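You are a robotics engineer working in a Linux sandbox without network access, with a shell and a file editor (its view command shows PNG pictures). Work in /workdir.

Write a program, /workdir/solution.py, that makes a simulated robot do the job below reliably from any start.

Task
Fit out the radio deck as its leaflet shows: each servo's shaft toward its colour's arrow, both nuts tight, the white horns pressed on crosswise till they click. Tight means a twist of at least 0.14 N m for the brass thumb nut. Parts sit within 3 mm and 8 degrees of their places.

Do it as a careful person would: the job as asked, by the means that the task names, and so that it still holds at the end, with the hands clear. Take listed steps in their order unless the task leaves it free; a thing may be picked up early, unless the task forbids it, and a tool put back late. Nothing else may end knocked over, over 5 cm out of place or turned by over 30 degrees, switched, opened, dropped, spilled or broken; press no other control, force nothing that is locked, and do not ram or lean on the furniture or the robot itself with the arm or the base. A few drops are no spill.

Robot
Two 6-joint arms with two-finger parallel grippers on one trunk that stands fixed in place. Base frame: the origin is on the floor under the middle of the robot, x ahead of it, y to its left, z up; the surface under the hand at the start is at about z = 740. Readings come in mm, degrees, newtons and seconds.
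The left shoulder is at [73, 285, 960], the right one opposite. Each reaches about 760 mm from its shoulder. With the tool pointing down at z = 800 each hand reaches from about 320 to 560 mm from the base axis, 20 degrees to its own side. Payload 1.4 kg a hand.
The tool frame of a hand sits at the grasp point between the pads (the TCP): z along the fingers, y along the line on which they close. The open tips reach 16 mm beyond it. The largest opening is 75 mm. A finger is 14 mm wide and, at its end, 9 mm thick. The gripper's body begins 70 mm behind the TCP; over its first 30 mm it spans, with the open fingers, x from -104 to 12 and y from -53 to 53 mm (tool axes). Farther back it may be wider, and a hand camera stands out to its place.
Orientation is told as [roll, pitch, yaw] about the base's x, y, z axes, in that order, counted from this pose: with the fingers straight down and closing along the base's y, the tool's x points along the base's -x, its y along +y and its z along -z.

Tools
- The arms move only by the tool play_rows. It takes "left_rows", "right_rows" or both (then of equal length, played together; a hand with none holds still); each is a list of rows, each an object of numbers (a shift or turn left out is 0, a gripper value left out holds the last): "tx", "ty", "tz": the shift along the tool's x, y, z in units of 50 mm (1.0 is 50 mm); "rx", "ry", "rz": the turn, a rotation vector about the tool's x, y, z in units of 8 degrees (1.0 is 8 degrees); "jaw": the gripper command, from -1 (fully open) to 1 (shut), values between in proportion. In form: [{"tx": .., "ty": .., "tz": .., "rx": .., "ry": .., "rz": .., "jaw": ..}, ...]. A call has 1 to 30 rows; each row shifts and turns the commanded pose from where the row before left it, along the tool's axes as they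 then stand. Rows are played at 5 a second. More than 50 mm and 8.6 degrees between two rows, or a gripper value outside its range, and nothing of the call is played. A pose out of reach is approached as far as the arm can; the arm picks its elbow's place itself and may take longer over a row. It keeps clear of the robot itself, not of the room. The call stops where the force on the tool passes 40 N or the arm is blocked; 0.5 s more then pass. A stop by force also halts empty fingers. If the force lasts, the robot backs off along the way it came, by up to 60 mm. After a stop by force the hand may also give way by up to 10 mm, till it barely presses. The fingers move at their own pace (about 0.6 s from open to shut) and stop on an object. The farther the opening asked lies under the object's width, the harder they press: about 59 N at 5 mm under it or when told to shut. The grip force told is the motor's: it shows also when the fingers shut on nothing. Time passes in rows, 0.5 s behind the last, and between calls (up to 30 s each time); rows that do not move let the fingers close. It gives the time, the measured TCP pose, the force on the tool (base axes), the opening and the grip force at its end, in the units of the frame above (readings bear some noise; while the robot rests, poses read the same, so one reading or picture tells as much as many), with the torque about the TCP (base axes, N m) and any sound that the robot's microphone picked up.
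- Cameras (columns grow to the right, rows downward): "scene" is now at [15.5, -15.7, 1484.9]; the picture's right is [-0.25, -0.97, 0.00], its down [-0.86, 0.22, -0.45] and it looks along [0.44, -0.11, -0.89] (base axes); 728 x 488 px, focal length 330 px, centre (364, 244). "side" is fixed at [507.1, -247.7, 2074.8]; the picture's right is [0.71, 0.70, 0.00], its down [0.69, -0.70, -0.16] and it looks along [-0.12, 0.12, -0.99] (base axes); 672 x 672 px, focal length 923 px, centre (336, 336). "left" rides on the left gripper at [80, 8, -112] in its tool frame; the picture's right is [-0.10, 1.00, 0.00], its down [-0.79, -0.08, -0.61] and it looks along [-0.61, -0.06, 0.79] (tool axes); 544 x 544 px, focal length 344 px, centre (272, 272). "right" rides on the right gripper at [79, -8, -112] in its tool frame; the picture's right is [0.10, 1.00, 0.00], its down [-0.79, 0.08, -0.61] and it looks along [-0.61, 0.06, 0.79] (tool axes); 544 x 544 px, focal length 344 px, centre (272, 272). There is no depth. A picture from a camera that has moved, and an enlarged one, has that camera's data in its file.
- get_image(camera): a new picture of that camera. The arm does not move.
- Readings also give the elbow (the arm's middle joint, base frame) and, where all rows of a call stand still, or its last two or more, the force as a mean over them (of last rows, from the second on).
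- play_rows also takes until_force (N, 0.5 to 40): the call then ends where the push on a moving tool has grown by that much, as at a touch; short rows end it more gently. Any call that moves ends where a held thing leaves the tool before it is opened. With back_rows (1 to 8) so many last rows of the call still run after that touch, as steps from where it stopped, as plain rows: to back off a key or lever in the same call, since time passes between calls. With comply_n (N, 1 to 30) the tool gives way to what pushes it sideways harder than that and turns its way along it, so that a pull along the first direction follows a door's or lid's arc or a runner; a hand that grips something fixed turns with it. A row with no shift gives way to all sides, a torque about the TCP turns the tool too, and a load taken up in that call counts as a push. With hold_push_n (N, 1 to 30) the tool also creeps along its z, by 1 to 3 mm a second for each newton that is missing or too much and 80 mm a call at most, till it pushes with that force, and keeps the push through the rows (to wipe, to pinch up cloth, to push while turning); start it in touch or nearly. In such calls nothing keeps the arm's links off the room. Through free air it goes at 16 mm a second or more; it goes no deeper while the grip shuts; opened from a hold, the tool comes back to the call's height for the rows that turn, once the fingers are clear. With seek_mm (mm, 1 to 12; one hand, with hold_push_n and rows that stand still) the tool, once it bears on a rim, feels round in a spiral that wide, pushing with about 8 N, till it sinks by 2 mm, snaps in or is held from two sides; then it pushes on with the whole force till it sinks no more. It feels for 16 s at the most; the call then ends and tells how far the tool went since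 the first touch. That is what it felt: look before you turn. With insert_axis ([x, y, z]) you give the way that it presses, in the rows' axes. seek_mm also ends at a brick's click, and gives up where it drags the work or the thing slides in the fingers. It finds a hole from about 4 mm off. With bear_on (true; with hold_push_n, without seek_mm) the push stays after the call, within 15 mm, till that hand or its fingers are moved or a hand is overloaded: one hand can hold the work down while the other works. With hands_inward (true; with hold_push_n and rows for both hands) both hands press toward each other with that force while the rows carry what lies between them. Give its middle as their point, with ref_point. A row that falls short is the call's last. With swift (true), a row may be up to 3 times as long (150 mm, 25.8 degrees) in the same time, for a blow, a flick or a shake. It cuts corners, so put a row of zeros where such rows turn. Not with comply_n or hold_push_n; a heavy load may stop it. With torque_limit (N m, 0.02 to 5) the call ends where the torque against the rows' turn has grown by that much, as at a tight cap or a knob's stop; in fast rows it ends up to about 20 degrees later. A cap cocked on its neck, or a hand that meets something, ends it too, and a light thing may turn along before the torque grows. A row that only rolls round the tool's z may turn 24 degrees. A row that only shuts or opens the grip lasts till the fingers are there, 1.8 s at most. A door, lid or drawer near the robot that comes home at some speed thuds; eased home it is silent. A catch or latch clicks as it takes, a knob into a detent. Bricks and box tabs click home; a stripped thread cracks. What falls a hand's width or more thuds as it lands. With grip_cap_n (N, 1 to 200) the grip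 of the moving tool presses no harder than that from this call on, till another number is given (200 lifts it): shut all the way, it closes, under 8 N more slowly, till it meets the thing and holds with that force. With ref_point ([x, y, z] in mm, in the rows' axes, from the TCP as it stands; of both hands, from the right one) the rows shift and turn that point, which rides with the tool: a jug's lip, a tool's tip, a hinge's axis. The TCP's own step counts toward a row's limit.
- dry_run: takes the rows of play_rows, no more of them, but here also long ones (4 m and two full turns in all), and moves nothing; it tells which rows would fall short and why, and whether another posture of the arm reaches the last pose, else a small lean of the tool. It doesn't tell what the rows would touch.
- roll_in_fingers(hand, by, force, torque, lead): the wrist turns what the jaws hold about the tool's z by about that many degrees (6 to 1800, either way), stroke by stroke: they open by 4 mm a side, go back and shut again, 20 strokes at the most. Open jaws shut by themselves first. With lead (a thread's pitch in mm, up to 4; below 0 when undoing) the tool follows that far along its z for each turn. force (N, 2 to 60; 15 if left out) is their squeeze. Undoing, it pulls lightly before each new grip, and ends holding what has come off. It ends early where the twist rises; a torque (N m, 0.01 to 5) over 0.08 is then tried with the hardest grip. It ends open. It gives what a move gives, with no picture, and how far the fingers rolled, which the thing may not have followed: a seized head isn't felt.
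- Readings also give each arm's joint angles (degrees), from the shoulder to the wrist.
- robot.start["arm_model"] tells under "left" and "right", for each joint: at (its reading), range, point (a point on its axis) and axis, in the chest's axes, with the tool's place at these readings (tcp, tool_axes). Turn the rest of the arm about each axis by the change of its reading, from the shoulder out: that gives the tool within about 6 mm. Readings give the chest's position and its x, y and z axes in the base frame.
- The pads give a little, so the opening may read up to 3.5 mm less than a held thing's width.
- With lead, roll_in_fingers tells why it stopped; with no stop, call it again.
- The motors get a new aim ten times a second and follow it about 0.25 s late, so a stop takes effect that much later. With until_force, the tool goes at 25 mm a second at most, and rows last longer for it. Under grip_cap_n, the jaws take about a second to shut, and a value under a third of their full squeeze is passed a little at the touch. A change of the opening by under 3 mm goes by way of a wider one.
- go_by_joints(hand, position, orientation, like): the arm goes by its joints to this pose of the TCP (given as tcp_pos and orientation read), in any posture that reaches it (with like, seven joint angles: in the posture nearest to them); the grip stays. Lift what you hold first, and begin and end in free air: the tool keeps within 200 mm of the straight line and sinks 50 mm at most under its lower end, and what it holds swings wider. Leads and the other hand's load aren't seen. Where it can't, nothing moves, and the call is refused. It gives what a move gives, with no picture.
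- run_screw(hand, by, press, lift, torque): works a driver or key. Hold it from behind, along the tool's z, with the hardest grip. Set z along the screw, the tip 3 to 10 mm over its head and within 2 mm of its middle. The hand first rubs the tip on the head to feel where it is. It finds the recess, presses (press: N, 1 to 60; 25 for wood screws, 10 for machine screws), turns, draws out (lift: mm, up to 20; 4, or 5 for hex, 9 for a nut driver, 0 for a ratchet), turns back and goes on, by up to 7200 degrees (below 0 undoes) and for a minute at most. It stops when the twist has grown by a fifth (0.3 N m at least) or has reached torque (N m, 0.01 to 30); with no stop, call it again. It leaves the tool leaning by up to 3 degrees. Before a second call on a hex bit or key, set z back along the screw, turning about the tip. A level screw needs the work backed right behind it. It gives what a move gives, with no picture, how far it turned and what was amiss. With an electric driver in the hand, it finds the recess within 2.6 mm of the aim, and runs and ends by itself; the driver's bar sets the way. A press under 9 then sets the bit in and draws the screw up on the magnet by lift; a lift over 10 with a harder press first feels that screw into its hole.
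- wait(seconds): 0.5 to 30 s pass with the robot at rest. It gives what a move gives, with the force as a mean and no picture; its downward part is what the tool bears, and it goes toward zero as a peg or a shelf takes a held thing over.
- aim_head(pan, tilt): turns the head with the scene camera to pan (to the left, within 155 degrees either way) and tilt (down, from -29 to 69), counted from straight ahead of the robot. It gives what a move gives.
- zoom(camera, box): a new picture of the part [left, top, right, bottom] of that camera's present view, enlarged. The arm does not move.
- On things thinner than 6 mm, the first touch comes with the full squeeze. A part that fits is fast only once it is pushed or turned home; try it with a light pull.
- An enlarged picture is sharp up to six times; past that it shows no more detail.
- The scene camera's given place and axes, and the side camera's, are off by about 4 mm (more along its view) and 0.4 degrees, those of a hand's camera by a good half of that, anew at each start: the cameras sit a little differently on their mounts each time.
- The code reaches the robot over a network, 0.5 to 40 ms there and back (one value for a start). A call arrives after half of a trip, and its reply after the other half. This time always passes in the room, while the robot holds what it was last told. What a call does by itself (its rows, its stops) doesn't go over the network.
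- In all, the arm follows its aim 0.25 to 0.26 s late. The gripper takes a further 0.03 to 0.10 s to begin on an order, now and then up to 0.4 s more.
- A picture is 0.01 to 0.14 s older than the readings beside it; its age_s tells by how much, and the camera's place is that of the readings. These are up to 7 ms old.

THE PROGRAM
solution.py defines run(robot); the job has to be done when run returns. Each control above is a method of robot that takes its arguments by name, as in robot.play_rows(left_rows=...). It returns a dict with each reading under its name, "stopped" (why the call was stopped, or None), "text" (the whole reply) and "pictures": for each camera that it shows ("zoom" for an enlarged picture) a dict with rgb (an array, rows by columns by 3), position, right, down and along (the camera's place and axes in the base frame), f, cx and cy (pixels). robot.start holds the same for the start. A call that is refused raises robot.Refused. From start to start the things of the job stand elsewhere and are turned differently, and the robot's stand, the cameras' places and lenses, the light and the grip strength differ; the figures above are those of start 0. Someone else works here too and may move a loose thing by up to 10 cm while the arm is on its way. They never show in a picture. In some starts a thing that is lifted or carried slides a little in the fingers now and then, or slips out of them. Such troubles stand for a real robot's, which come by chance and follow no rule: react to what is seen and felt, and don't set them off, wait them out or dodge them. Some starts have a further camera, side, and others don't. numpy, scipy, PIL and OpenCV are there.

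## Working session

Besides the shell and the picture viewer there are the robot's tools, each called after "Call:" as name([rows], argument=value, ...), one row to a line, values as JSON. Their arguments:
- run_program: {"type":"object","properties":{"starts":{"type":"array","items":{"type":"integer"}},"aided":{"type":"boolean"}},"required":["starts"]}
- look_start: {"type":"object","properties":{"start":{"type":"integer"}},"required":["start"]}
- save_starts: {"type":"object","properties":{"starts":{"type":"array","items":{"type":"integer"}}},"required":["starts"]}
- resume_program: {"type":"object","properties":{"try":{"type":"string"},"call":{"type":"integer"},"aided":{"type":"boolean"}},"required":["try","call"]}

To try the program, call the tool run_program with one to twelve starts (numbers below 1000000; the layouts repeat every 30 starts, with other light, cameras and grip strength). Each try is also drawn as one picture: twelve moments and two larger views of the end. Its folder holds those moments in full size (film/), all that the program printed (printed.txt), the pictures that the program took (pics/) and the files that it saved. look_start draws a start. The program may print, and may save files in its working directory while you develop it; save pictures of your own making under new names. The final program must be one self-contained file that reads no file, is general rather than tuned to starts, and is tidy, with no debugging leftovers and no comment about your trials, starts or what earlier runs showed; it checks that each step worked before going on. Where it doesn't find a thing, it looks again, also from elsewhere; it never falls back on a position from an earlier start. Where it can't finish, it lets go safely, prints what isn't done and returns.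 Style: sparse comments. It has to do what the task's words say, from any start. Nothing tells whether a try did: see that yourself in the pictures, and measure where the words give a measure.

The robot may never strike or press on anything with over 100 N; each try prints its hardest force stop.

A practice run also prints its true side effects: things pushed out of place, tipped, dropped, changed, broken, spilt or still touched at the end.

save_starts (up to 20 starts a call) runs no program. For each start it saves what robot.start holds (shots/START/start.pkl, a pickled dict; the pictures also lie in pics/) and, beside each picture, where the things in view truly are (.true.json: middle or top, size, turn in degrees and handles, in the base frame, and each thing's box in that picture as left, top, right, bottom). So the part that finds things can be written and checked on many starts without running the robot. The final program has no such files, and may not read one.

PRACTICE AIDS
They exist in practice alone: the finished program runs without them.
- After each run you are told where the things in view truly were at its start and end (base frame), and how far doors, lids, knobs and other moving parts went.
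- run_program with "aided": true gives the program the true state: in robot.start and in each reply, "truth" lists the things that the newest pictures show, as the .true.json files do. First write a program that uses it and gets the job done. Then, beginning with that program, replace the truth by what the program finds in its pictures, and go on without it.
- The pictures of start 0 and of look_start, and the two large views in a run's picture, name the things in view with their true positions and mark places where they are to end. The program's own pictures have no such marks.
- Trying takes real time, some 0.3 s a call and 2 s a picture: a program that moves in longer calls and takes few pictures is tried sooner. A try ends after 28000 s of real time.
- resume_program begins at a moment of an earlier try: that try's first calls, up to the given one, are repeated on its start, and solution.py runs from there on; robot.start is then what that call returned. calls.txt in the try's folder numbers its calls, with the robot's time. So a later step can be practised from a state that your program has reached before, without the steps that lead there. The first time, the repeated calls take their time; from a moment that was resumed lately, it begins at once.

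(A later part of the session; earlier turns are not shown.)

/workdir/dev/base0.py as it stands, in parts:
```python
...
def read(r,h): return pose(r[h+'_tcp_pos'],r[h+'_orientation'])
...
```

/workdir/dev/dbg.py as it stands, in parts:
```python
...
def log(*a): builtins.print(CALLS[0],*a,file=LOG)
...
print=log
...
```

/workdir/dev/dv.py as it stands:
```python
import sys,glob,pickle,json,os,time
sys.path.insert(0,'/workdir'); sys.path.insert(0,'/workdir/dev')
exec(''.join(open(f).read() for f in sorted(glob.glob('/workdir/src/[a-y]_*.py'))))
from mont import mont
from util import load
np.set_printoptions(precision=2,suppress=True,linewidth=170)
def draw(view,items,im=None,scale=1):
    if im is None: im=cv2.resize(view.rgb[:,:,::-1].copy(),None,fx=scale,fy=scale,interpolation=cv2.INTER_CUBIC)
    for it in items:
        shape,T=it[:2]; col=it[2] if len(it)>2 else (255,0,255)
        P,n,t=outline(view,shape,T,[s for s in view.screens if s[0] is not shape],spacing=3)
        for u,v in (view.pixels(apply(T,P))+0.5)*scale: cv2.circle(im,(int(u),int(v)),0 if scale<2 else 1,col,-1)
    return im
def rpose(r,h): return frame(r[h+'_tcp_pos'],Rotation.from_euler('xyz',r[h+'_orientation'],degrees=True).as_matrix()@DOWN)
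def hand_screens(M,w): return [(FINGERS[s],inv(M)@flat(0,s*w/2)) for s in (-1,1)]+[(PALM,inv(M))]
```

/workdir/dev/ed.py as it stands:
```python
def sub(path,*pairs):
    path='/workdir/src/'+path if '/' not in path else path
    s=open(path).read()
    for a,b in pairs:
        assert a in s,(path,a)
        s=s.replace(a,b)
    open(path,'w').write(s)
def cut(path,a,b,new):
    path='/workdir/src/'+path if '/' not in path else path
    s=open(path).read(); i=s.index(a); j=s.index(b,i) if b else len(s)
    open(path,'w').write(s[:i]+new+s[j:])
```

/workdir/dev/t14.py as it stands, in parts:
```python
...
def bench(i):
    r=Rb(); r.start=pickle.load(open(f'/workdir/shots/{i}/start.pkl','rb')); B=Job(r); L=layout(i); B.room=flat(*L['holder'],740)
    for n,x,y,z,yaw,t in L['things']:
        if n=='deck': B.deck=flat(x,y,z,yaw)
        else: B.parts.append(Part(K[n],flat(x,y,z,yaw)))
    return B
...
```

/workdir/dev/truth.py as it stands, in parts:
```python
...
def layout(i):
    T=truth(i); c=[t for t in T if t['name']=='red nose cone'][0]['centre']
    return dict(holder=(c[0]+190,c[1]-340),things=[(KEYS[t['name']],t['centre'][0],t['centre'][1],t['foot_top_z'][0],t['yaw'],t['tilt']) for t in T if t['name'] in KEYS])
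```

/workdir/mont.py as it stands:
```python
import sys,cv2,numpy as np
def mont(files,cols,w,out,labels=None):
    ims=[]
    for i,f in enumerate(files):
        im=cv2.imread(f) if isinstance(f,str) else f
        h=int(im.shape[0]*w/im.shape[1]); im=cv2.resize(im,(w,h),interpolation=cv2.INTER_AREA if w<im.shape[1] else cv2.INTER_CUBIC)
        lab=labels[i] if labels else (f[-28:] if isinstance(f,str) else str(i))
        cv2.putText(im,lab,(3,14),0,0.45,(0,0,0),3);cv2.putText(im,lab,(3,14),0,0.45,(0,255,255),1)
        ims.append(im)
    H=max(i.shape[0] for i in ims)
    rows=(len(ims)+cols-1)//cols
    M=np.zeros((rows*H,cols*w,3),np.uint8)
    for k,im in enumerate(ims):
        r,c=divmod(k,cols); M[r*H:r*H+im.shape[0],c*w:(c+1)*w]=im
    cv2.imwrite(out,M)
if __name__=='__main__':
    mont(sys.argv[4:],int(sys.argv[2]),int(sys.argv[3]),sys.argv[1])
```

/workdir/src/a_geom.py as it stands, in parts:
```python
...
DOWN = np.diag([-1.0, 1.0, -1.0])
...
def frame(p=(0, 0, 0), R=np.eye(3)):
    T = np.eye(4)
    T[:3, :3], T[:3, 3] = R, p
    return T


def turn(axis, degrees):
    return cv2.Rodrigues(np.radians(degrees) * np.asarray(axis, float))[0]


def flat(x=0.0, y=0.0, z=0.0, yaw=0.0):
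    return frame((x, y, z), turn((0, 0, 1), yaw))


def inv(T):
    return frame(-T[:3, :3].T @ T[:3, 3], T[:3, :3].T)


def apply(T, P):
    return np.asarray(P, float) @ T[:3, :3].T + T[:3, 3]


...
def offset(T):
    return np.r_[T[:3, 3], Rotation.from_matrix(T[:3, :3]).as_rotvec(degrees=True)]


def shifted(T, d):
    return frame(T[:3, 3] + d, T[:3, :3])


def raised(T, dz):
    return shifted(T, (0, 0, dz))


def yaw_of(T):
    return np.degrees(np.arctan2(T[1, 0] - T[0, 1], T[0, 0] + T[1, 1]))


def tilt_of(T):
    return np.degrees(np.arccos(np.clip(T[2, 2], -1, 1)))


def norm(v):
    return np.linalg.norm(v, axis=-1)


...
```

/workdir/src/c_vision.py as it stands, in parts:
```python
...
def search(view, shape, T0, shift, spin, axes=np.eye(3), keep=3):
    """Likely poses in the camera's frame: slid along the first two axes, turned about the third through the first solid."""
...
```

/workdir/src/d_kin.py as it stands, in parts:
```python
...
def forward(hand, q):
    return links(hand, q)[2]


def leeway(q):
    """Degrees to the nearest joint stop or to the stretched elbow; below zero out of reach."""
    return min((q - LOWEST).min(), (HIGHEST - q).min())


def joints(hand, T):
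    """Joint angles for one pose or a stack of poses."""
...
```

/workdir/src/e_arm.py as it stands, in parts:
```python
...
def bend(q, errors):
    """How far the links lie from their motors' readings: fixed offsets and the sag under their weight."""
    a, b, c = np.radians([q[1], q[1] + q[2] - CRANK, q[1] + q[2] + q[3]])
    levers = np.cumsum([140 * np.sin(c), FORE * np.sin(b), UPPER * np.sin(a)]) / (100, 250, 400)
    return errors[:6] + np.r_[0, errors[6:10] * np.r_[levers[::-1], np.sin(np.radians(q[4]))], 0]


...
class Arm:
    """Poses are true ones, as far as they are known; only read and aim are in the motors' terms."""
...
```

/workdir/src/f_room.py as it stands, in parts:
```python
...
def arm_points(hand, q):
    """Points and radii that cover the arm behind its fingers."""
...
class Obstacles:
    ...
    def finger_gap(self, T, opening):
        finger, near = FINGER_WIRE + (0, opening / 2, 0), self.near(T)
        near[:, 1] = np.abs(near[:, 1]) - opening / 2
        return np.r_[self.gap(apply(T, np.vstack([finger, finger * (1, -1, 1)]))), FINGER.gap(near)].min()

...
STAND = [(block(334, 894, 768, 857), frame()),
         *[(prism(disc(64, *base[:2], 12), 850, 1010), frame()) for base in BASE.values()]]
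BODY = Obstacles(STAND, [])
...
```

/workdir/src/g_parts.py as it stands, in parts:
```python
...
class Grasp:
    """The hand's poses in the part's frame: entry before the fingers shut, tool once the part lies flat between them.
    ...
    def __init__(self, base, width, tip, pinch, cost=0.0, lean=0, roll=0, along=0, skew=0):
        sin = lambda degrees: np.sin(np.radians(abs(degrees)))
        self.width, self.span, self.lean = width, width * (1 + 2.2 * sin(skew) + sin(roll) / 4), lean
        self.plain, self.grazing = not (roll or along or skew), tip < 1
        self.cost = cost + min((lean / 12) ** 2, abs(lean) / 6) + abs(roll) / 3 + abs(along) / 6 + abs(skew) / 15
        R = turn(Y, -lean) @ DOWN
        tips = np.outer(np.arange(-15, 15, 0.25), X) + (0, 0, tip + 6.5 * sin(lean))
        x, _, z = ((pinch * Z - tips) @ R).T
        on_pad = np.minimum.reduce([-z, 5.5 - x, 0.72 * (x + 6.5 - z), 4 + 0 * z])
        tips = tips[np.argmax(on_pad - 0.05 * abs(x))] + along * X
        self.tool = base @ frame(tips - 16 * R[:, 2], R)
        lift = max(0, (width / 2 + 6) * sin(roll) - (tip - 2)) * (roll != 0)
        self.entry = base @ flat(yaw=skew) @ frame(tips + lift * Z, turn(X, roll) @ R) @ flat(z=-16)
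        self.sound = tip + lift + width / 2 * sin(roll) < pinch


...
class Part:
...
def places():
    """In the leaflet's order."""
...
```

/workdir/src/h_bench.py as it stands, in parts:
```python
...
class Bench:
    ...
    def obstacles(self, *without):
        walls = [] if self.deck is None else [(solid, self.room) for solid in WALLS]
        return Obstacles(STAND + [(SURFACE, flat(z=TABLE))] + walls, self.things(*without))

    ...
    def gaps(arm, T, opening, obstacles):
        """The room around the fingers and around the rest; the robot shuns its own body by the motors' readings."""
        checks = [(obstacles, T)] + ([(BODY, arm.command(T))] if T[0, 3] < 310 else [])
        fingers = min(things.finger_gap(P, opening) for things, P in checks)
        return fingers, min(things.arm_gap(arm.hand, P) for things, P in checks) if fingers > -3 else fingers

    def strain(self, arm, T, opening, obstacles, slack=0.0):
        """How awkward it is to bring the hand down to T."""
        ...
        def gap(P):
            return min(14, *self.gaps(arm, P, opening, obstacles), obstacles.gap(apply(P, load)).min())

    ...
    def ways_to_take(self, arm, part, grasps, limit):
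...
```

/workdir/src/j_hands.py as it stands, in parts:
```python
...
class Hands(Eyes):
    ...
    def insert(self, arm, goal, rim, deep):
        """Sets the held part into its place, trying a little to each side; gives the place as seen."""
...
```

```bash
cd /workdir/dev; python - <<'E'
from dv import *
import re,glob
from truth import layout
np.set_printoptions(precision=0,suppress=True)
for f in sorted(glob.glob('/workdir/runs/03[12]_*/log.txt')):
    s=int(f.split('start')[1].split('/')[0]); L=layout(s%30)
    d=[t for t in L['things'] if t[0]=='deck'][0]; D=flat(*d[1:5])
    txt=open(f).read().split('\n')
    l=next(l for l in txt if '== room' in l); a=[np.array(x.split(),float) for x in re.findall(r'\[([^\]]*)\]',l)]
    on=False; E=[]
    for l in txt:
        if '== strokes' in l: on='180.0' in l
        if '== plan' in l: on=False
        m=re.search(r"(grip_cap_n|torque_limit)': [\d.]+\} \[([^\]]*)\]",l)
        if on and m:
            p=np.array(eval(m[2])); N=apply(D,[(68,48,0),(68,-48,0)]); e=N[:,:2]-p[:2]; E.append(e[np.argmin(norm(e))])
    if E: print(s%30,'model-true',a[1][:2]-d[1:3],'true-read',np.mean(E,0),a[2][:6],end=' | ')
E
```

```text
2 model-true [-4.  2.] true-read [ 1. -4.] [ 1. -0.  1.  0.  2.  3.] | 5 model-true [5. 5.] true-read [-0.  2.] [ 0.  0. -0. -1. -2. -2.] | 8 model-true [19.  6.] true-read [3. 4.] [-0.  0.  0. -4. -2.  4.] | 10 model-true [-17.   1.] true-read [ 1. -7.] [ 1. -1.  1.  2.  1. -1.] | 12 model-true [ 8. -5.] true-read [4. 1.] [ 1. -0.  0. -2.  3. -2.] | 14 model-true [-5. -4.] true-read [ 2. -3.] [ 0. -1.  0.  1.  1. -3.] | 18 model-true [-3. -1.] true-read [-0.  0.] [ 0. -1.  1. -0.  1.  0.] | 22 model-true [ 0. -3.] true-read [-0. -0.] [ 0. -1. -0. -0.  1. -4.] | 25 model-true [-10.   2.] true-read [-1. -0.] [-0.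 -1.  1.  1. -1. -2.] | 26 model-true [-15.   2.] true-read [-0. -3.] [ 0. -1.  1.  2.  1.  2.] | 28 model-true [-8. -2.] true-read [ 0. -2.] [ 0. -0.  0.  1.  1. -1.] | 0 model-true [-5. -1.] true-read [ 2. -2.] [ 1. -0.  1.  0.  1. -2.] | 3 model-true [2. 2.] true-read [2. 1.] [-0. -0.  1. -1. -1.  1.] | 4 model-true [ 4. -0.] true-read [ 1. -1.] [ 0. -1.  0. -1.  2.  2.] | 9 model-true [-0.  2.] true-read [-1. -1.] [-0. -0.  1. -1. -0.  2.] | 11 model-true [-10.  -3.] true-read [ 4. -6.] [-0. -1.  1.  1.  0. -0.] | 15 model-true [-23.   4.] true-read [-1. -6.] [ 0. -1.  2.  3. -1. -2.] | 19 model-true [-10.  -3.] true-read [ 0. -2.] [ 0. -1.  2.  0.  2. -3.] | 21 model-true [ 4. -1.] true-read [-2.  4.] [-0. -0.  1. -1. -1. -4.] | 23 model-true [-3.  1.] true-read [1. 1.] [-0. -1.  1. -0. -1.  1.] | 24 model-true [-13.  -3.] true-read [ 1. -5.] [ 1. -0.  2.  2.  4. -1.] | 29 model-true [-20.  -1.] true-read [-2. -5.] [ 1. -0.  2.  3.  3.  1.] | 
```

```bash
cd /workdir
cd dev; cat > t38d.py <<'E'
from dv import *
import glob
from truth import layout
def load(f):
    out=[]; h=open(f,'rb')
    while True:
        try: out.append(pickle.load(h))
        except Exception: return out
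N={'red':'red servo','green':'green servo','yellow':'yellow servo'}
data={}
for d in sorted(glob.glob('/workdir/runs/03[012]_*/')):
    s=int(d.split('start')[1][:-1]); L=layout(s%30)
    if not os.path.exists(d+'sights.pkl'): continue
    looks={l[0]:l for l in load(d+'looks.pkl')}; S=load(d+'sights.pkl')
    txt=open(d+'log.txt').read().split('\n')
    room=int(next(l for l in txt if '== room' in l).split()[0]); st=next((int(l.split()[0]) for l in txt if '== strokes' in l),1e9)
    rm=[np.array(x.split(),float) for x in __import__('re').findall(r'\[([^\]]*)\]',next(l for l in txt if '== room' in l))]
    held=[int(l.split()[0]) for l in txt if ' held ' in l]
    rows=[]; dk=[t for t in L['things'] if t[0]=='deck'][0]; D=flat(*dk[1:5])
    mount=[l[3] for c,l in looks.items() if l[1]=='right'][-1]
    for r in S:
        call,pose,name,T,found=r[0],r[1],r[5],r[12],r[13]
        if call not in looks or looks[call][1]!='right' or found<0.9: continue
        q=looks[call][2]; C=inv(pose)@T
        if name=='deck':
            if call<st: rows.append((call,name,q,C,D))
        elif name=='holder': rows.append((call,name,q,C,flat(*L['holder'],740)))
        elif T[2,3]<752 and tilt_of(T)<5 and norm((mount@C)[:3,3])>22 and call not in held:
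            c=[flat(*t[1:5]) for t in L['things'] if N.get(t[0],t[0])==name and abs(t[3]-740)<1]
            c=[P for P in c if norm(P[:2,3]-(T[:2,3]-rm[1][:2]+dk[1:3]))<18]
            if c: rows.append((call,name,q,C,c[0]))
    data[d.split('/')[-2]]=dict(rows=rows,mount=mount,room=room,D=D,H=flat(*L['holder'],740))
pickle.dump(data,open('../tmp/cal.pkl','wb')); print(len(data),[len(v['rows']) for v in data.values()])
E
python t38d.py; cat > t38.py <<'E'
from dv import *
from multiprocessing import Pool
np.set_printoptions(precision=1,suppress=True,linewidth=200)
data=pickle.load(open('../tmp/cal.pkl','rb'))
def model(kind,q,e):
    if kind=='joint': return forward('right',q+bend(q,e))
    T=forward('right',q+bend(q,e[:10]))
    if kind=='tool': return T@frame(R=turn(e[10:13],1))
    if kind=='jtcp': return frame(forward('right',q)[:3,3]+e[10:13],T[:3,:3])
    if kind=='jshift': return shifted(T,e[10:13])
SP=np.array([1,1.5,1.5,1.5,2.5,2.5,.7,.7,1,.7])
def full(k):
    v=data[k]; out=[]
    for kind,sp in (('joint',SP*3),('tool',np.r_[SP*3,5,5,5]),('jtcp',np.r_[SP*3,9,9,9]),('jshift',np.r_[SP*3,30,30,30])):
        def res(e):
            R=[]
            for call,name,q,C,P in v['rows']:
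                T=model(kind,q,e)@v['mount']@C
                R.append(np.r_[(T[:3,3]-P[:3,3])/(1.5,1.5,2.5),offset(inv(P)@T)[3:]/0.4*(name=='deck')])
            return np.array(R)
        e=least_squares(lambda e:np.r_[res(e).ravel(),e/sp],np.zeros(len(sp)),loss='soft_l1',max_nfev=25).x
        r=res(e); out.append((np.mean(np.minimum(r**2,9)),e))
    return k,out
if __name__=='__main__':
    for k,out in Pool(8).map(full,[k for k in data if k[:3]!='030'][:24]): print(k[-3:],np.array([o[0] for o in out])*10,out[0][1],out[3][1][10:])
E
nproc; time python t38.py
```

```text
36 [64, 69, 54, 73, 52, 59, 55, 51, 57, 76, 54, 31, 53, 57, 52, 56, 63, 65, 77, 60, 59, 62, 63, 57, 54, 45, 48, 37, 56, 61, 51, 56, 52, 35, 54, 51]
2
122 [4.3 4.2 6.1 1.6] [ 0.3  0.2 -1.   0.5  1.9  2.8  0.1  0.7  0.6 -2. ] [ 6.1  0.8 -3.5]
125 [4.2 3.9 5.1 3.5] [-0.6 -2.   1.  -1.6 -1.9 -2.1  1.2  0.4  0.3  0. ] [-0.9 -0.8 -6.1]
128 [14.5 14.  13.3  1.5] [-0.3 -7.6  5.4 -5.7 -1.7  5.2  4.2 -0.2  0.8  0.5] [-17.2  -1.3  -3.6]
130 [18.1 18.1 14.6  3.4] [ 0.1  3.5 -3.1  2.7  0.9 -0.7 -1.5  0.8  0.3 -6.9] [15.2  2.3 -2.9]
132 [8.6 7.4 8.3 3. ] [ 1.7 -3.2  1.8 -2.5  3.2 -0.1  1.8  0.2  0.1  0.1] [-6.2  6.4 -2.2]
134 [10.4  9.7  9.9  3.5] [ 0.4  1.6 -1.4  1.   0.8 -3.5 -0.6  0.2  0.6 -2.8] [ 6.8  4.4 -1.8]
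137 [12.1 11.1 13.3  3.6] [ 0.5  5.  -6.7  4.1  0.6 -0.  -2.1  2.8 -1.  -0.9] [15.6  1.4 -3.7]
138 [5.7 5.3 5.5 3.4] [ 0.4  0.2 -0.6  0.   1.   0.4 -0.1  0.6  0.3 -1.3] [ 5.3  2.5 -4.8]
142 [4.5 4.2 6.4 2.1] [ 0.6 -0.3  0.5 -0.3  1.  -3.7  0.4 -0.4  0.9 -4.7] [ 3.5  3.7 -0.4]
145 [ 9.4  9.3 10.6  2.1] [-0.6  2.6 -2.6  2.  -0.9 -2.7 -1.2  0.8  0.3 -8.3] [14.3 -0.3 -6.9]
146 [15.3 15.8 15.5  3.9] [-0.2  4.2 -4.4  3.3  0.8  2.1 -2.   1.7 -0.2 -1. ] [19.6 -0.7 -5.5]
148 [ 9.1  9.1 10.2  2.1] [ 0.1  2.2 -2.4  2.   1.2 -0.6 -0.7  0.5  0.4  0.4] [10.2  3.4 -7.9]
150 [6.7 5.7 6.1 2.5] [ 0.5  1.2 -1.5  0.8  1.3 -2.3 -0.3  0.5  0.6 -2. ] [ 5.3  3.3 -4.4]
153 [1.6 1.5 2.1 1.3] [-0.3 -1.7  0.9 -1.1 -0.6  0.9  1.1  0.2  1.2 -0.5] [ 0.5 -1.  -3.1]
154 [4.  3.9 4.4 3.4] [ 0.6 -2.   1.  -1.2  1.8  2.6  1.3  0.2  0.6  0. ] [-0.3  2.  -4.5]
156 [5.6 5.3 6.2 5. ] [-0.5 -2.6  2.3 -1.7 -1.6 -0.6  1.5 -0.7  0.8 -0.4] [-1.2  0.  -6.7]
159 [2.7 2.7 4.  2.5] [-0.1 -1.7  1.1 -1.2 -0.   2.1  1.   0.1  1.  -0.1] [ 1.1 -1.2 -1.9]
161 [14.2 15.5 14.9  3. ] [-0.6  1.4 -1.7  1.8  0.2 -1.4  0.   0.1  1.5 -3.2] [12.5  2.7 -2.3]
165 [17.  17.3 17.7  3.6] [-1.3  5.1 -5.5  4.4 -0.8 -2.5 -2.6  2.2 -0.5 -4.5] [26.1  1.7 -7.9]
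169 [11.1 11.  14.3  3.9] [ 0.2  1.9 -1.5  0.9  1.5 -3.  -1.   0.7  0.  -1.8] [13.3  5.6 -5.6]
171 [3.4 3.2 4.2 2.3] [ 0.  -2.4  1.2 -1.7 -0.8 -3.3  1.4  0.4  0.3 -0.3] [-0.5  2.8 -5. ]
173 [6.5 6.1 7.1 3.9] [-0.5 -0.5  0.1 -0.4 -1.1  0.5  0.3  0.2  0.8 -0.7] [ 5.1 -0.4 -1.3]
174 [12.7 12.8 16.   2.4] [ 1.5  3.5 -3.4  2.5  3.9  0.3 -1.7  1.3 -0.3 -2.9] [15.5  4.4 -6.6]
179 [15.9 15.8 17.3  2.2] [ 0.3  3.7 -3.4  3.   2.9  0.7 -1.4  0.9  1.1 -2.4] [21.4  2.7 -3.9]
real	4m3.422s
user	7m48.404s
sys	0m0.538s
```

```bash
cd /workdir
cd dev; cat > t39.py <<'E'
from dv import *
np.set_printoptions(precision=1,suppress=True,linewidth=200)
data=pickle.load(open('../tmp/cal.pkl','rb'))
SP=np.array([1,1.5,1.5,1.5,2.5,2.5,.7,.7,1,.7])
def model(q,e): return shifted(forward('right',q+bend(q,e[:10])),e[10:13])
def fit(v,sp,mean,tcp):
    rows=[r for r in v['rows'] if r[0]<=v['room'] and r[1] in('deck','holder')]
    def res(x):
        e=x[3:]; D=flat(x[0],x[1],740,x[2]); R=[(e-mean)/sp]
        for call,name,q,C,P in rows:
            M=model(q,e); T=M@v['mount']@C
            if name=='deck': R.append(offset(inv(T)@D)/(.8,.8,.7,.2,.2,.2))
            else: R.append(offset(inv(P)@T)[2:]/(1.1,.6,1,.2))
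        if tcp: R.append(np.mean([model(r[2],e)[:3,3]-forward('right',r[2])[:3,3] for r in rows],0)/tcp)
        return np.concatenate(R)
    x=least_squares(res,np.r_[v['D'][:2,3],yaw_of(v['D']),np.zeros(13)],loss='soft_l1',f_scale=2,max_nfev=8).x; e=x[3:]
    h=[r for r in rows if r[1]=='holder'] 
    if not h: return None
    H=model(h[-1][2],e)@v['mount']@h[-1][3]; off=np.r_[H[:2,3]-v['H'][:2,3],0]
    E=[(model(q,e)@v['mount']@C)[:3,3]-off-P[:3,3] for call,name,q,C,P in v['rows'] if call>v['room'] and name not in('deck','holder')]
    return np.array(E),np.r_[x[:2]-v['D'][:2,3]]
keys=[k for k in data if k[:3]!='030']
m1=np.zeros(13); m2=m1.copy(); m2[6:9]=0.3,0.3,0.7
for name,sp,mean,tcp in (('now',np.r_[SP,.01,.01,.01],m1,0),('z',np.r_[SP,.01,.01,6],m1,0),('xyz+tcp',np.r_[SP,30,30,10],m1,np.array([3,3,5])),('xyz+tcp+mean',np.r_[SP,30,30,10],m2,np.array([3,3,5])),('tight',np.r_[.7,.7,.7,2.5,2.5,2.5,.4,.4,.5,1,30,30,10],m2,np.array([3,3,5]))):
    R=[r for r in (fit(data[k],sp,mean,tcp) for k in keys) if r]
    E=np.vstack([r[0] for r in R]); print(name,'mean',E.mean(0),'med',np.median(abs(E),0),'p90',np.percentile(abs(E),90,axis=0),'deck abs rms',np.sqrt(np.mean([r[1]**2 for r in R],0)),np.mean([r[1] for r in R],0),flush=True)
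E
time python t39.py
```

```text
now mean [-4.4 -0.9 -0.2] med [4.2 2.4 2.5] p90 [8.9 6.3 5.2] deck abs rms [1.2 0.5] [-0.5 -0.1]
z mean [-4.6 -1.  -0.3] med [4.3 2.4 2.5] p90 [9.1 6.3 5.4] deck abs rms [1.3 0.6] [-0.4 -0. ]Traceback (most recent call last):
  File "/workdir/dev/t39.py", line 25, in <module>
    R=[r for r in (fit(data[k],sp,mean,tcp) for k in keys) if r]
                  ^^^^^^^^^^^^^^^^^^^^^^^^^^^^^^^^^^^^^^^^
  File "/workdir/dev/t39.py", line 25, in <genexpr>
    R=[r for r in (fit(data[k],sp,mean,tcp) for k in keys) if r]
                   ~~~^^^^^^^^^^^^^^^^^^^^^
  File "/workdir/dev/t39.py", line 16, in fit
    x=least_squares(res,np.r_[v['D'][:2,3],yaw_of(v['D']),np.zeros(13)],loss='soft_l1',f_scale=2,max_nfev=8).x; e=x[3:]
      ~~~~~~~~~~~~~^^^^^^^^^^^^^^^^^^^^^^^^^^^^^^^^^^^^^^^^^^^^^^^^^^^^^^^^^^^^^^^^^^^^^^^^^^^^^^^^^^^^^^^^^
    return func(*args, **kwargs)
    vector_fun = VectorFunction(
        fun_wrapped,
    ...<6 lines>...
        workers=workers
    )
    self._update_fun()
    ~~~~~~~~~~~~~~~~^^
    self.f = self.fun_wrapped(xp_copy(self.x))
             ~~~~~~~~~~~~~~~~^^^^^^^^^^^^^^^^^
    return np.atleast_1d(self.fun(x))
                         ~~~~~~~~^^^
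    return self.f(x, *self.args, **self.kwargs)
           ~~~~~~^^^^^^^^^^^^^^^^^^^^^^^^^^^^^^
  File "/workdir/dev/t39.py", line 14, in res
    if tcp: R.append(np.mean([model(r[2],e)[:3,3]-forward('right',r[2])[:3,3] for r in rows],0)/tcp)
       ^^^
ValueError: The truth value of an array with more than one element is ambiguous. Use a.any() or a.all()

real	0m20.194s
user	0m20.146s
sys	0m0.204s
```

```bash
cd /workdir/dev; sed -i "s/if tcp: /if np.any(tcp): /; s/loss='soft_l1',f_scale=2,max_nfev=8/x_scale='jac',max_nfev=8/" t39.py; time python t39.py
```

```text
now mean [-3.8 -0.4  1. ] med [3.5 1.8 1.3] p90 [6.6 3.8 3.8] deck abs rms [10.6  2.7] [-4.  -0.7]
z mean [-4.5 -0.5  1.2] med [4.1 1.7 1.4] p90 [7.7 3.9 3.8] deck abs rms [10.5  2.8] [-3.9 -0.9]
xyz+tcp mean [-4.7 -0.5  1.2] med [4.3 1.7 1.5] p90 [8.  3.9 3.8] deck abs rms [2.  4.3] [-0.7  1.8]
xyz+tcp+mean mean [-4.3 -0.4  1.1] med [4.  1.7 1.4] p90 [7.8 3.8 3.6] deck abs rms [1.9 4.3] [-0.6  1.8]
tight mean [-3.3 -0.4  0.8] med [3.2 1.8 1.1] p90 [5.6 4.  3.3] deck abs rms [1.9 4.3] [-0.6  1.9]
real	1m5.003s
user	1m4.966s
sys	0m0.217s
```

```bash
cd /workdir/dev; python - <<'E'
from dv import *
import re
np.set_printoptions(precision=1,suppress=True,linewidth=200)
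seen=set()
def parts(T,w):
    q=joints('right',T); P,r=arm_points('right',q); g=BODY.gap(P)-r; i=np.argmin(g)
    return BODY.finger_gap(T,w),BODY.finger_gap(T,75),g[i],i,apply(inv(T),P[i]),P[i]
for l in open('../runs/032_start153/log.txt'):
    if 'out of reach' in l:
        m=re.search(r"\} \[([^\]]*)\] \[([^\]]*)\].* w (\S+)",l); p,o=eval(m[1]),eval(m[2]); key=(round(p[0]/4),round(p[2]/4),round(o[2]/8))
        if key in seen: continue
        seen.add(key); T=frame(p,Rotation.from_euler('xyz',o,degrees=True).as_matrix()@DOWN)
        print(l.split()[0],p,o,m[3],'%.1f %.1f %.1f %d'%parts(T,float(m[3]))[:4],*parts(T,float(m[3]))[4:],re.search(r'short by (\S+)',l)[1])
D=pickle.load(open('../runs/025_start3/dry.pkl','rb'))
rows=[(parts(T,75),'body' in t) for T,g,t in D if 'other arm' not in t and ('every' in t or 'body' in t)]
print(len(rows))
for p,b in sorted(rows,key=lambda r:min(r[0][0],r[0][2])):
    if min(p[0],p[2])<26 and (b or min(p[0],p[2])<10): print('X' if b else 'ok','f%.0f r%.0f(%d)'%(p[0],p[2],p[3]),end=' | ')
E
```

```text
198 (198.6, -367.8, 867.7) (17.0, 0.9, 64.3) 39.4 4.1 6.3 60.8 57 [  8. -21. -54.] [ 227.8 -389.9  913.3] 13.0
202 (194.4, -380.5, 861.8) (26.6, 9.3, 68.5) 33.5 0.9 6.1 53.7 56 [  8.   0. -54.] [ 216.9 -389.4  910.7] 8.0
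210 (197.4, -367.2, 841.7) (17.6, 0.9, 64.3) 47.4 -0.7 -12.4 42.0 56 [  8.   0. -54.] [ 209.  -380.8  893.3] 9.0
212 (204.2, -369.2, 840.9) (16.1, 0.5, 64.6) 74.4 -5.7 -6.0 41.7 55 [  8.  21. -54.] [ 196.3 -373.7  898.7] 42.0
223 (212.6, -428.0, 845.5) (1.0, 25.7, 64.0) 37.4 16.1 0.7 32.0 60 [-13.4  42.  -54. ] [ 191.4 -377.8  889. ] 12.0
505 (223.7, -255.5, 842.5) (0.9, 10.9, 106.4) 34.0 7.2 -4.3 20.1 47 [-99.  21. -54.] [ 174.  -158.1  877.1] 4.0
592 (222.8, -255.2, 842.0) (0.8, 10.8, 106.6) 33.8 6.2 -4.9 19.8 47 [-99.  21. -54.] [ 172.7 -158.   876.8] 4.0
1071 (221.7, -255.2, 841.6) (1.4, 11.2, 106.7) 34.5 4.9 -5.0 18.8 47 [-99.  21. -54.] [ 171.9 -157.7  875.8] 5.0
195
X f-20 r25(51) | X f-18 r19(61) | X f-18 r-11(68) | X f-18 r4(16) | X f-18 r24(31) | X f-18 r4(80) | X f-17 r17(68) | X f-17 r22(61) | X f-17 r23(39) | X f-17 r1(31) | X f-16 r14(13) | X f-16 r6(9) | X f-16 r20(38) | X f-16 r22(40) | X f-15 r-2(86) | X f-15 r27(51) | X f-14 r20(39) | X f-13 r-6(43) | X f-13 r8(9) | X f-13 r22(51) | X f-12 r22(38) | X f-12 r7(61) | X f1 r-11(86) | X f-11 r25(14) | X f-11 r23(31) | X f-10 r1(51) | X f-9 r8(31) | X f-9 r22(80) | X f-8 r5(43) | X f-7 r15(9) | X f-7 r15(39) | ok f28 r-6(71) | X f34 r-6(71) | X f-6 r15(34) | ok f-5 r-2(80) | ok f-5 r14(25) | X f-5 r8(43) | X f-4 r26(60) | ok f-4 r18(51) | X f-4 r16(39) | ok f-3 r20(92) | X f-2 r2(43) | ok f-2 r6(51) | ok f4 r-2(92) | X f-2 r17(86) | X f-2 r21(21) | X f-1 r29(38) | ok f-1 r16(14) | ok f17 r-1(72) | ok f42 r-1(65) | ok f-1 r23(38) | ok f15 r-0(68) | ok f-0 r17(14) | X f0 r21(31) | ok f1 r27(31) | X f1 r11(34) | X f4 r1(68) | ok f1 r22(31) | ok f20 r2(99) | ok f2 r28(60) | ok f6 r2(68) | ok f2 r16(92) | ok f2 r17(43) | ok f3 r25(9) | ok f3 r19(65) | X f16 r4(71) | ok f4 r21(62) | ok f4 r6(65) | ok f65 r4(68) |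 ok f4 r12(68) | ok f5 r23(31) | ok f23 r6(68) | ok f43 r6(71) | ok f7 r29(15) | ok f7 r23(90) | ok f7 r37(39) | ok f8 r25(35) | ok f9 r30(51) | ok f40 r9(99) | ok f9 r26(51) | ok f9 r25(51) | 
```

```bash
cd /workdir/dev; cat > t40.py <<'E'
from t14 import *
for i in map(int,sys.argv[1:]):
    B=bench(i); B.parts=[]
    for pl in B.places[:8]:
        p=Part(pl.kind,B.deck@pl.pose); p.fitted=True; pl.part=p; B.parts.append(p)
    nut=min((pl.part for pl in B.places[6:8]),key=lambda p:p.pose[0,3]); ob=B.obstacles(nut); arm=B.arms[0]
    print(i,nut.pose[:3,3].round())
    for opening in (34,28):
      for lean in (0,10,20,30,40,-10,-20,-30):
        s=''
        for yaw in np.arange(0,360,7.5):
            T=flat(*nut.pose[:3,3])@flat(yaw=-yaw)@Grasp(frame(),21.4,3,7,lean=lean).tool
            c=B.strain(arm,T,opening,ob); f,r=B.gaps(arm,raised(T,2),opening,ob)
            s+='#' if c<1.5 else '+' if c<6 else '.' if c<np.inf else 'j' if leeway(joints('right',T))<2 else 'f' if f<1.2 else 'r'
        print('  ',opening,'%3d'%lean,s)
E
python t40.py 23 29 3
```

```text
23 [ 194. -324.  814.]
   34   0 rrrrrfffffffffffffffjjjjjjjjjjjjffffffffffff+rrr
   34  10 rrrrffffffffffffffjjjjjjjjjjjjjjjjfffffffffffrrr
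   34  20 rrrfffffffffffffjjjjjjjjjjjjjjjjjjjjffffffffffrr
   34  30 rfffffffffffffjjjjjjjjjjjjjjjjjjjjjjjfffffffffff
   34  40 jjjjjfffffffjjjjjjjjjjjjjjjjjjjjjjjjjjjjfffffffj
   34 -10 rrrrr.fffffffffffffffjjjjjjjjjjffffffffffff+#.rr
   34 -20 #######ffffffffffffffffjjjjjjfffffffffffff######
   34 -30 +++####+fffffffffffffjjjjjjjjjfffffffffff+++###+
   28   0 rrrrrrffffffffffffffjjjjjjjjjjjjfffffffffff#+rrr
   28  10 rrrrrfffffffffffffjjjjjjjjjjjjjjjjffffffffff.rrr
   28  20 rrrfffffffffffffjjjjjjjjjjjjjjjjjjjjffffffffffrr
   28  30 rfffffffffffffjjjjjjjjjjjjjjjjjjjjjjjfffffffffff
   28  40 jjjjjfffffffjjjjjjjjjjjjjjjjjjjjjjjjjjjjfffffffj
   28 -10 rrrrr..ffffffffffffffjjjjjjjjjjfffffffffff+##.rr
   28 -20 ########fffffffffffffffjjjjjjffffffffffff#######
   28 -30 +++######ffffffffffffjjjjjjjjjffffffffff#######+
29 [ 208. -241.  814.]
   34   0 .############+fjjjjjjjjjjjjjfffffff+######..r.rr
   34  10 r.###########+jjjjjjjjjjjjjjjjffff+######.rrrrrr
   34  20 r.#####++++#jjjjjjjjjjjjjjjjjjj+######+++.rrrrrr
   34  30 r.##+fffffjjjjjjjjjjjjjjjjjjjjjjj####+ffffffrrrr
   34  40 rrfffffffjjjjjjjjjjjjjjjjjjjjjjjjjj##ffffffjjjjj
   34 -10 #############fffjjjjjjjjjjjfffffffff############
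   34 -20 ###########+fffffjjjjjjjjjfffffffffff+##########
   34 -30 +++########+fffffjjjjjjjjjfffffffffff+####++###+
   28   0 .#############fjjjjjjjjjjjjjfffffff#######..r.rr
   28  10 r.###########+jjjjjjjjjjjjjjjjfff+#######.rrrrrr
   28  20 r.##########jjjjjjjjjjjjjjjjjjj+#########.rrrrrr
   28  30 r.###++ff+jjjjjjjjjjjjjjjjjjjjjjj######+ffrrrrrr
   28  40 rrfffffffjjjjjjjjjjjjjjjjjjjjjjjjjj##.fffffjjjjj
   28 -10 #############fffjjjjjjjjjjjfffffffff############
   28 -20 ###########+rffffjjjjjjjjjffffffffffr+##########
   28 -30 +++########+fffffjjjjjjjjjfffffffffff+#########+
3 [ 222. -252.  814.]
   34   0 +##############+jjjjjjjjjjjjjf+#############++++
   34  10 r.############jjjjjjjjjjjjjjjj+###########+rrrrr
   34  20 rr##########+jjjjjjjjjjjjjjjjjjj##########.rrrrr
   34  30 rr#########jjjjjjjjjjjjjjjjjjjjjj+########.rrrrr
   34  40 rrrrrrrrrrjjjjjjjjjjjjjjjjjjjjjjjjj+##.rrrrrjjjj
   34 -10 ###############+fjjjjjjjjjjjfffff+##############
   34 -20 #############rffffjjjjjjjjjffffffffr############
   34 -30 ++#####++####fffffjjjjjjjjjfffffffff####++#####+
   28   0 +##############+jjjjjjjjjjjjj+##############++++
   28  10 r.############jjjjjjjjjjjjjjjj+###########+rrrrr
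   28  20 rr##########+jjjjjjjjjjjjjjjjjjj##########.rrrrr
   28  30 rr#########jjjjjjjjjjjjjjjjjjjjjj+########.rrrrr
   28  40 rrrrrrrrrrjjjjjjjjjjjjjjjjjjjjjjjjj+##.rrrrrjjjj
   28 -10 ###############+fjjjjjjjjjjjfffff+##############
   28 -20 #############rffffjjjjjjjjjffffffffr############
   28 -30 ++###########fffffjjjjjjjjjfffffffff###########+
```

```bash
cd /workdir
python - <<'E'
import sys; sys.path.insert(0,'dev')
from ed import sub
sub('src/g_parts.py',
 ("""        self.plain, self.grazing = not (roll or along or skew), tip < 1
        self.cost = cost + min((lean / 12) ** 2, abs(lean) / 6) + abs(roll) / 3 + abs(along) / 6 + abs(skew) / 15
        R = turn(Y, -lean) @ DOWN
        tips = np.outer(np.arange(-15, 15, 0.25), X) + (0, 0, tip + 6.5 * sin(lean))
        x, _, z = ((pinch * Z - tips) @ R).T
""","""        self.plain, self.grazing = not (roll or along or skew), tip < 1
        self.cost = cost + min((lean / 12) ** 2, abs(lean) / 6) + abs(roll) / 3 + abs(along) / 6 + abs(skew) / 15
        self.cost += 40 * (abs(roll) > 30 or abs(skew) > 30)  # such a pinch tends to drive the part away
        self.roll,self.along,self.skew=roll,along,skew
        R = turn(Y, -lean) @ DOWN
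        tips = np.outer(np.arange(-15, 15, 0.25), X) + (0, 0, tip + 6.5 * sin(lean))
        x, _, z = ((pinch * Z - tips) @ R).T
"""))
E
cd dev; cat > t41.py <<'E'
from t14 import *
for a in sys.argv[1:]:
    i,name=a.split(':'); B=bench(int(i)); p=min((p for p in B.parts if p.kind.name==name),key=lambda p:p.pose[1,3])
    for pl in B.places:
        if pl.kind is p.kind: break
        o=next(o for o in B.parts if o.kind is pl.kind and not o.fitted); o.pose=B.deck@pl.pose; o.fitted=True
    B.parts=[o for o in B.parts if o.kind is not p.kind or o is p]
    print(a,offset(p.pose).round(),'wall',round(p.pose[1,3]-B.room[1,3]+345))
    arm=B.arms[0]; ob=B.obstacles(p); W=sorted(B.ways_to_take(arm,p,p.grasps,lambda:np.inf),key=lambda w:w[0]); seen={}
    for c,g,o in W:
        k=(g.width,abs(g.roll),abs(g.skew),np.sign(g.lean))
        if k not in seen and len(seen)<8:
            seen[k]=1; T=p.pose@g.entry; print('   %.0f w%g lean %d roll %d along %d skew %d open %d yaw %.0f leeway %.0f gaps'%(c,g.width,g.lean,g.roll,g.along,g.skew,o,yaw_of(T@frame(R=DOWN)),leeway(joints('right',T))),np.round(B.gaps(arm,raised(T,2),o,ob)))
E
time python t41.py 21:nut 11:horn 17:horn 6:receiver
```

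```text
21:nut [ 283. -463.  740.    0.    0.  101.] wall 32
   9 w21.4 lean -20 roll -8 along 4 skew 0 open 36 yaw 25 leeway 54 gaps [ 3. 10.]
   11 w21.4 lean -35 roll 0 along 4 skew 0 open 35 yaw 26 leeway 32 gaps [4. 8.]
   18 w21.4 lean 50 roll -8 along 0 skew 0 open 36 yaw -60 leeway 13 gaps [3. 7.]
   21 w21.4 lean 50 roll 0 along -4 skew 0 open 35 yaw -64 leeway 7 gaps [4. 5.]
11:horn [ 483. -460.  740.    0.    0.   30.] wall 35
   26 w36 lean 50 roll 0 along 0 skew 0 open 50 yaw -60 leeway 52 gaps [4. 2.]
   46 w10.5 lean 0 roll -16 along 8 skew 0 open 18 yaw 30 leeway 55 gaps [3. 4.]
   56 w12.2 lean 45 roll 0 along -5 skew 54 open 47 yaw -96 leeway 31 gaps [ 4. 11.]
   63 w12.2 lean -30 roll 0 along 5 skew 54 open 47 yaw 84 leeway 30 gaps [4. 5.]
17:horn [ 532. -572.  740.   -0.   -0. -124.] wall 23
   67 w12.2 lean -35 roll 0 along 5 skew 36 open 41 yaw 92 leeway 7 gaps [4. 3.]
6:receiver [ 636. -392.  740.   -0.   -0. -140.] wall 53
   15 w48 lean 45 roll 0 along 0 skew 0 open 62 yaw -50 leeway 44 gaps [10.  7.]
   21 w48 lean 50 roll -8 along 0 skew 0 open 63 yaw -46 leeway 41 gaps [8. 5.]
   24 w48 lean 50 roll -16 along 0 skew 0 open 65 yaw -43 leeway 29 gaps [3. 6.]
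   33 w24 lean 10 roll -25 along 0 skew 0 open 33 yaw 42 leeway 28 gaps [ 4. -0.]
   55 w24 lean 0 roll -35 along 0 skew 0 open 34 yaw 40 leeway 22 gaps [ 2. 30.]
   57 w24 lean 10 roll -35 along 0 skew 0 open 34 yaw 43 leeway 43 gaps [ 2. 12.]
real	0m21.684s
user	0m21.487s
sys	0m0.306s
```

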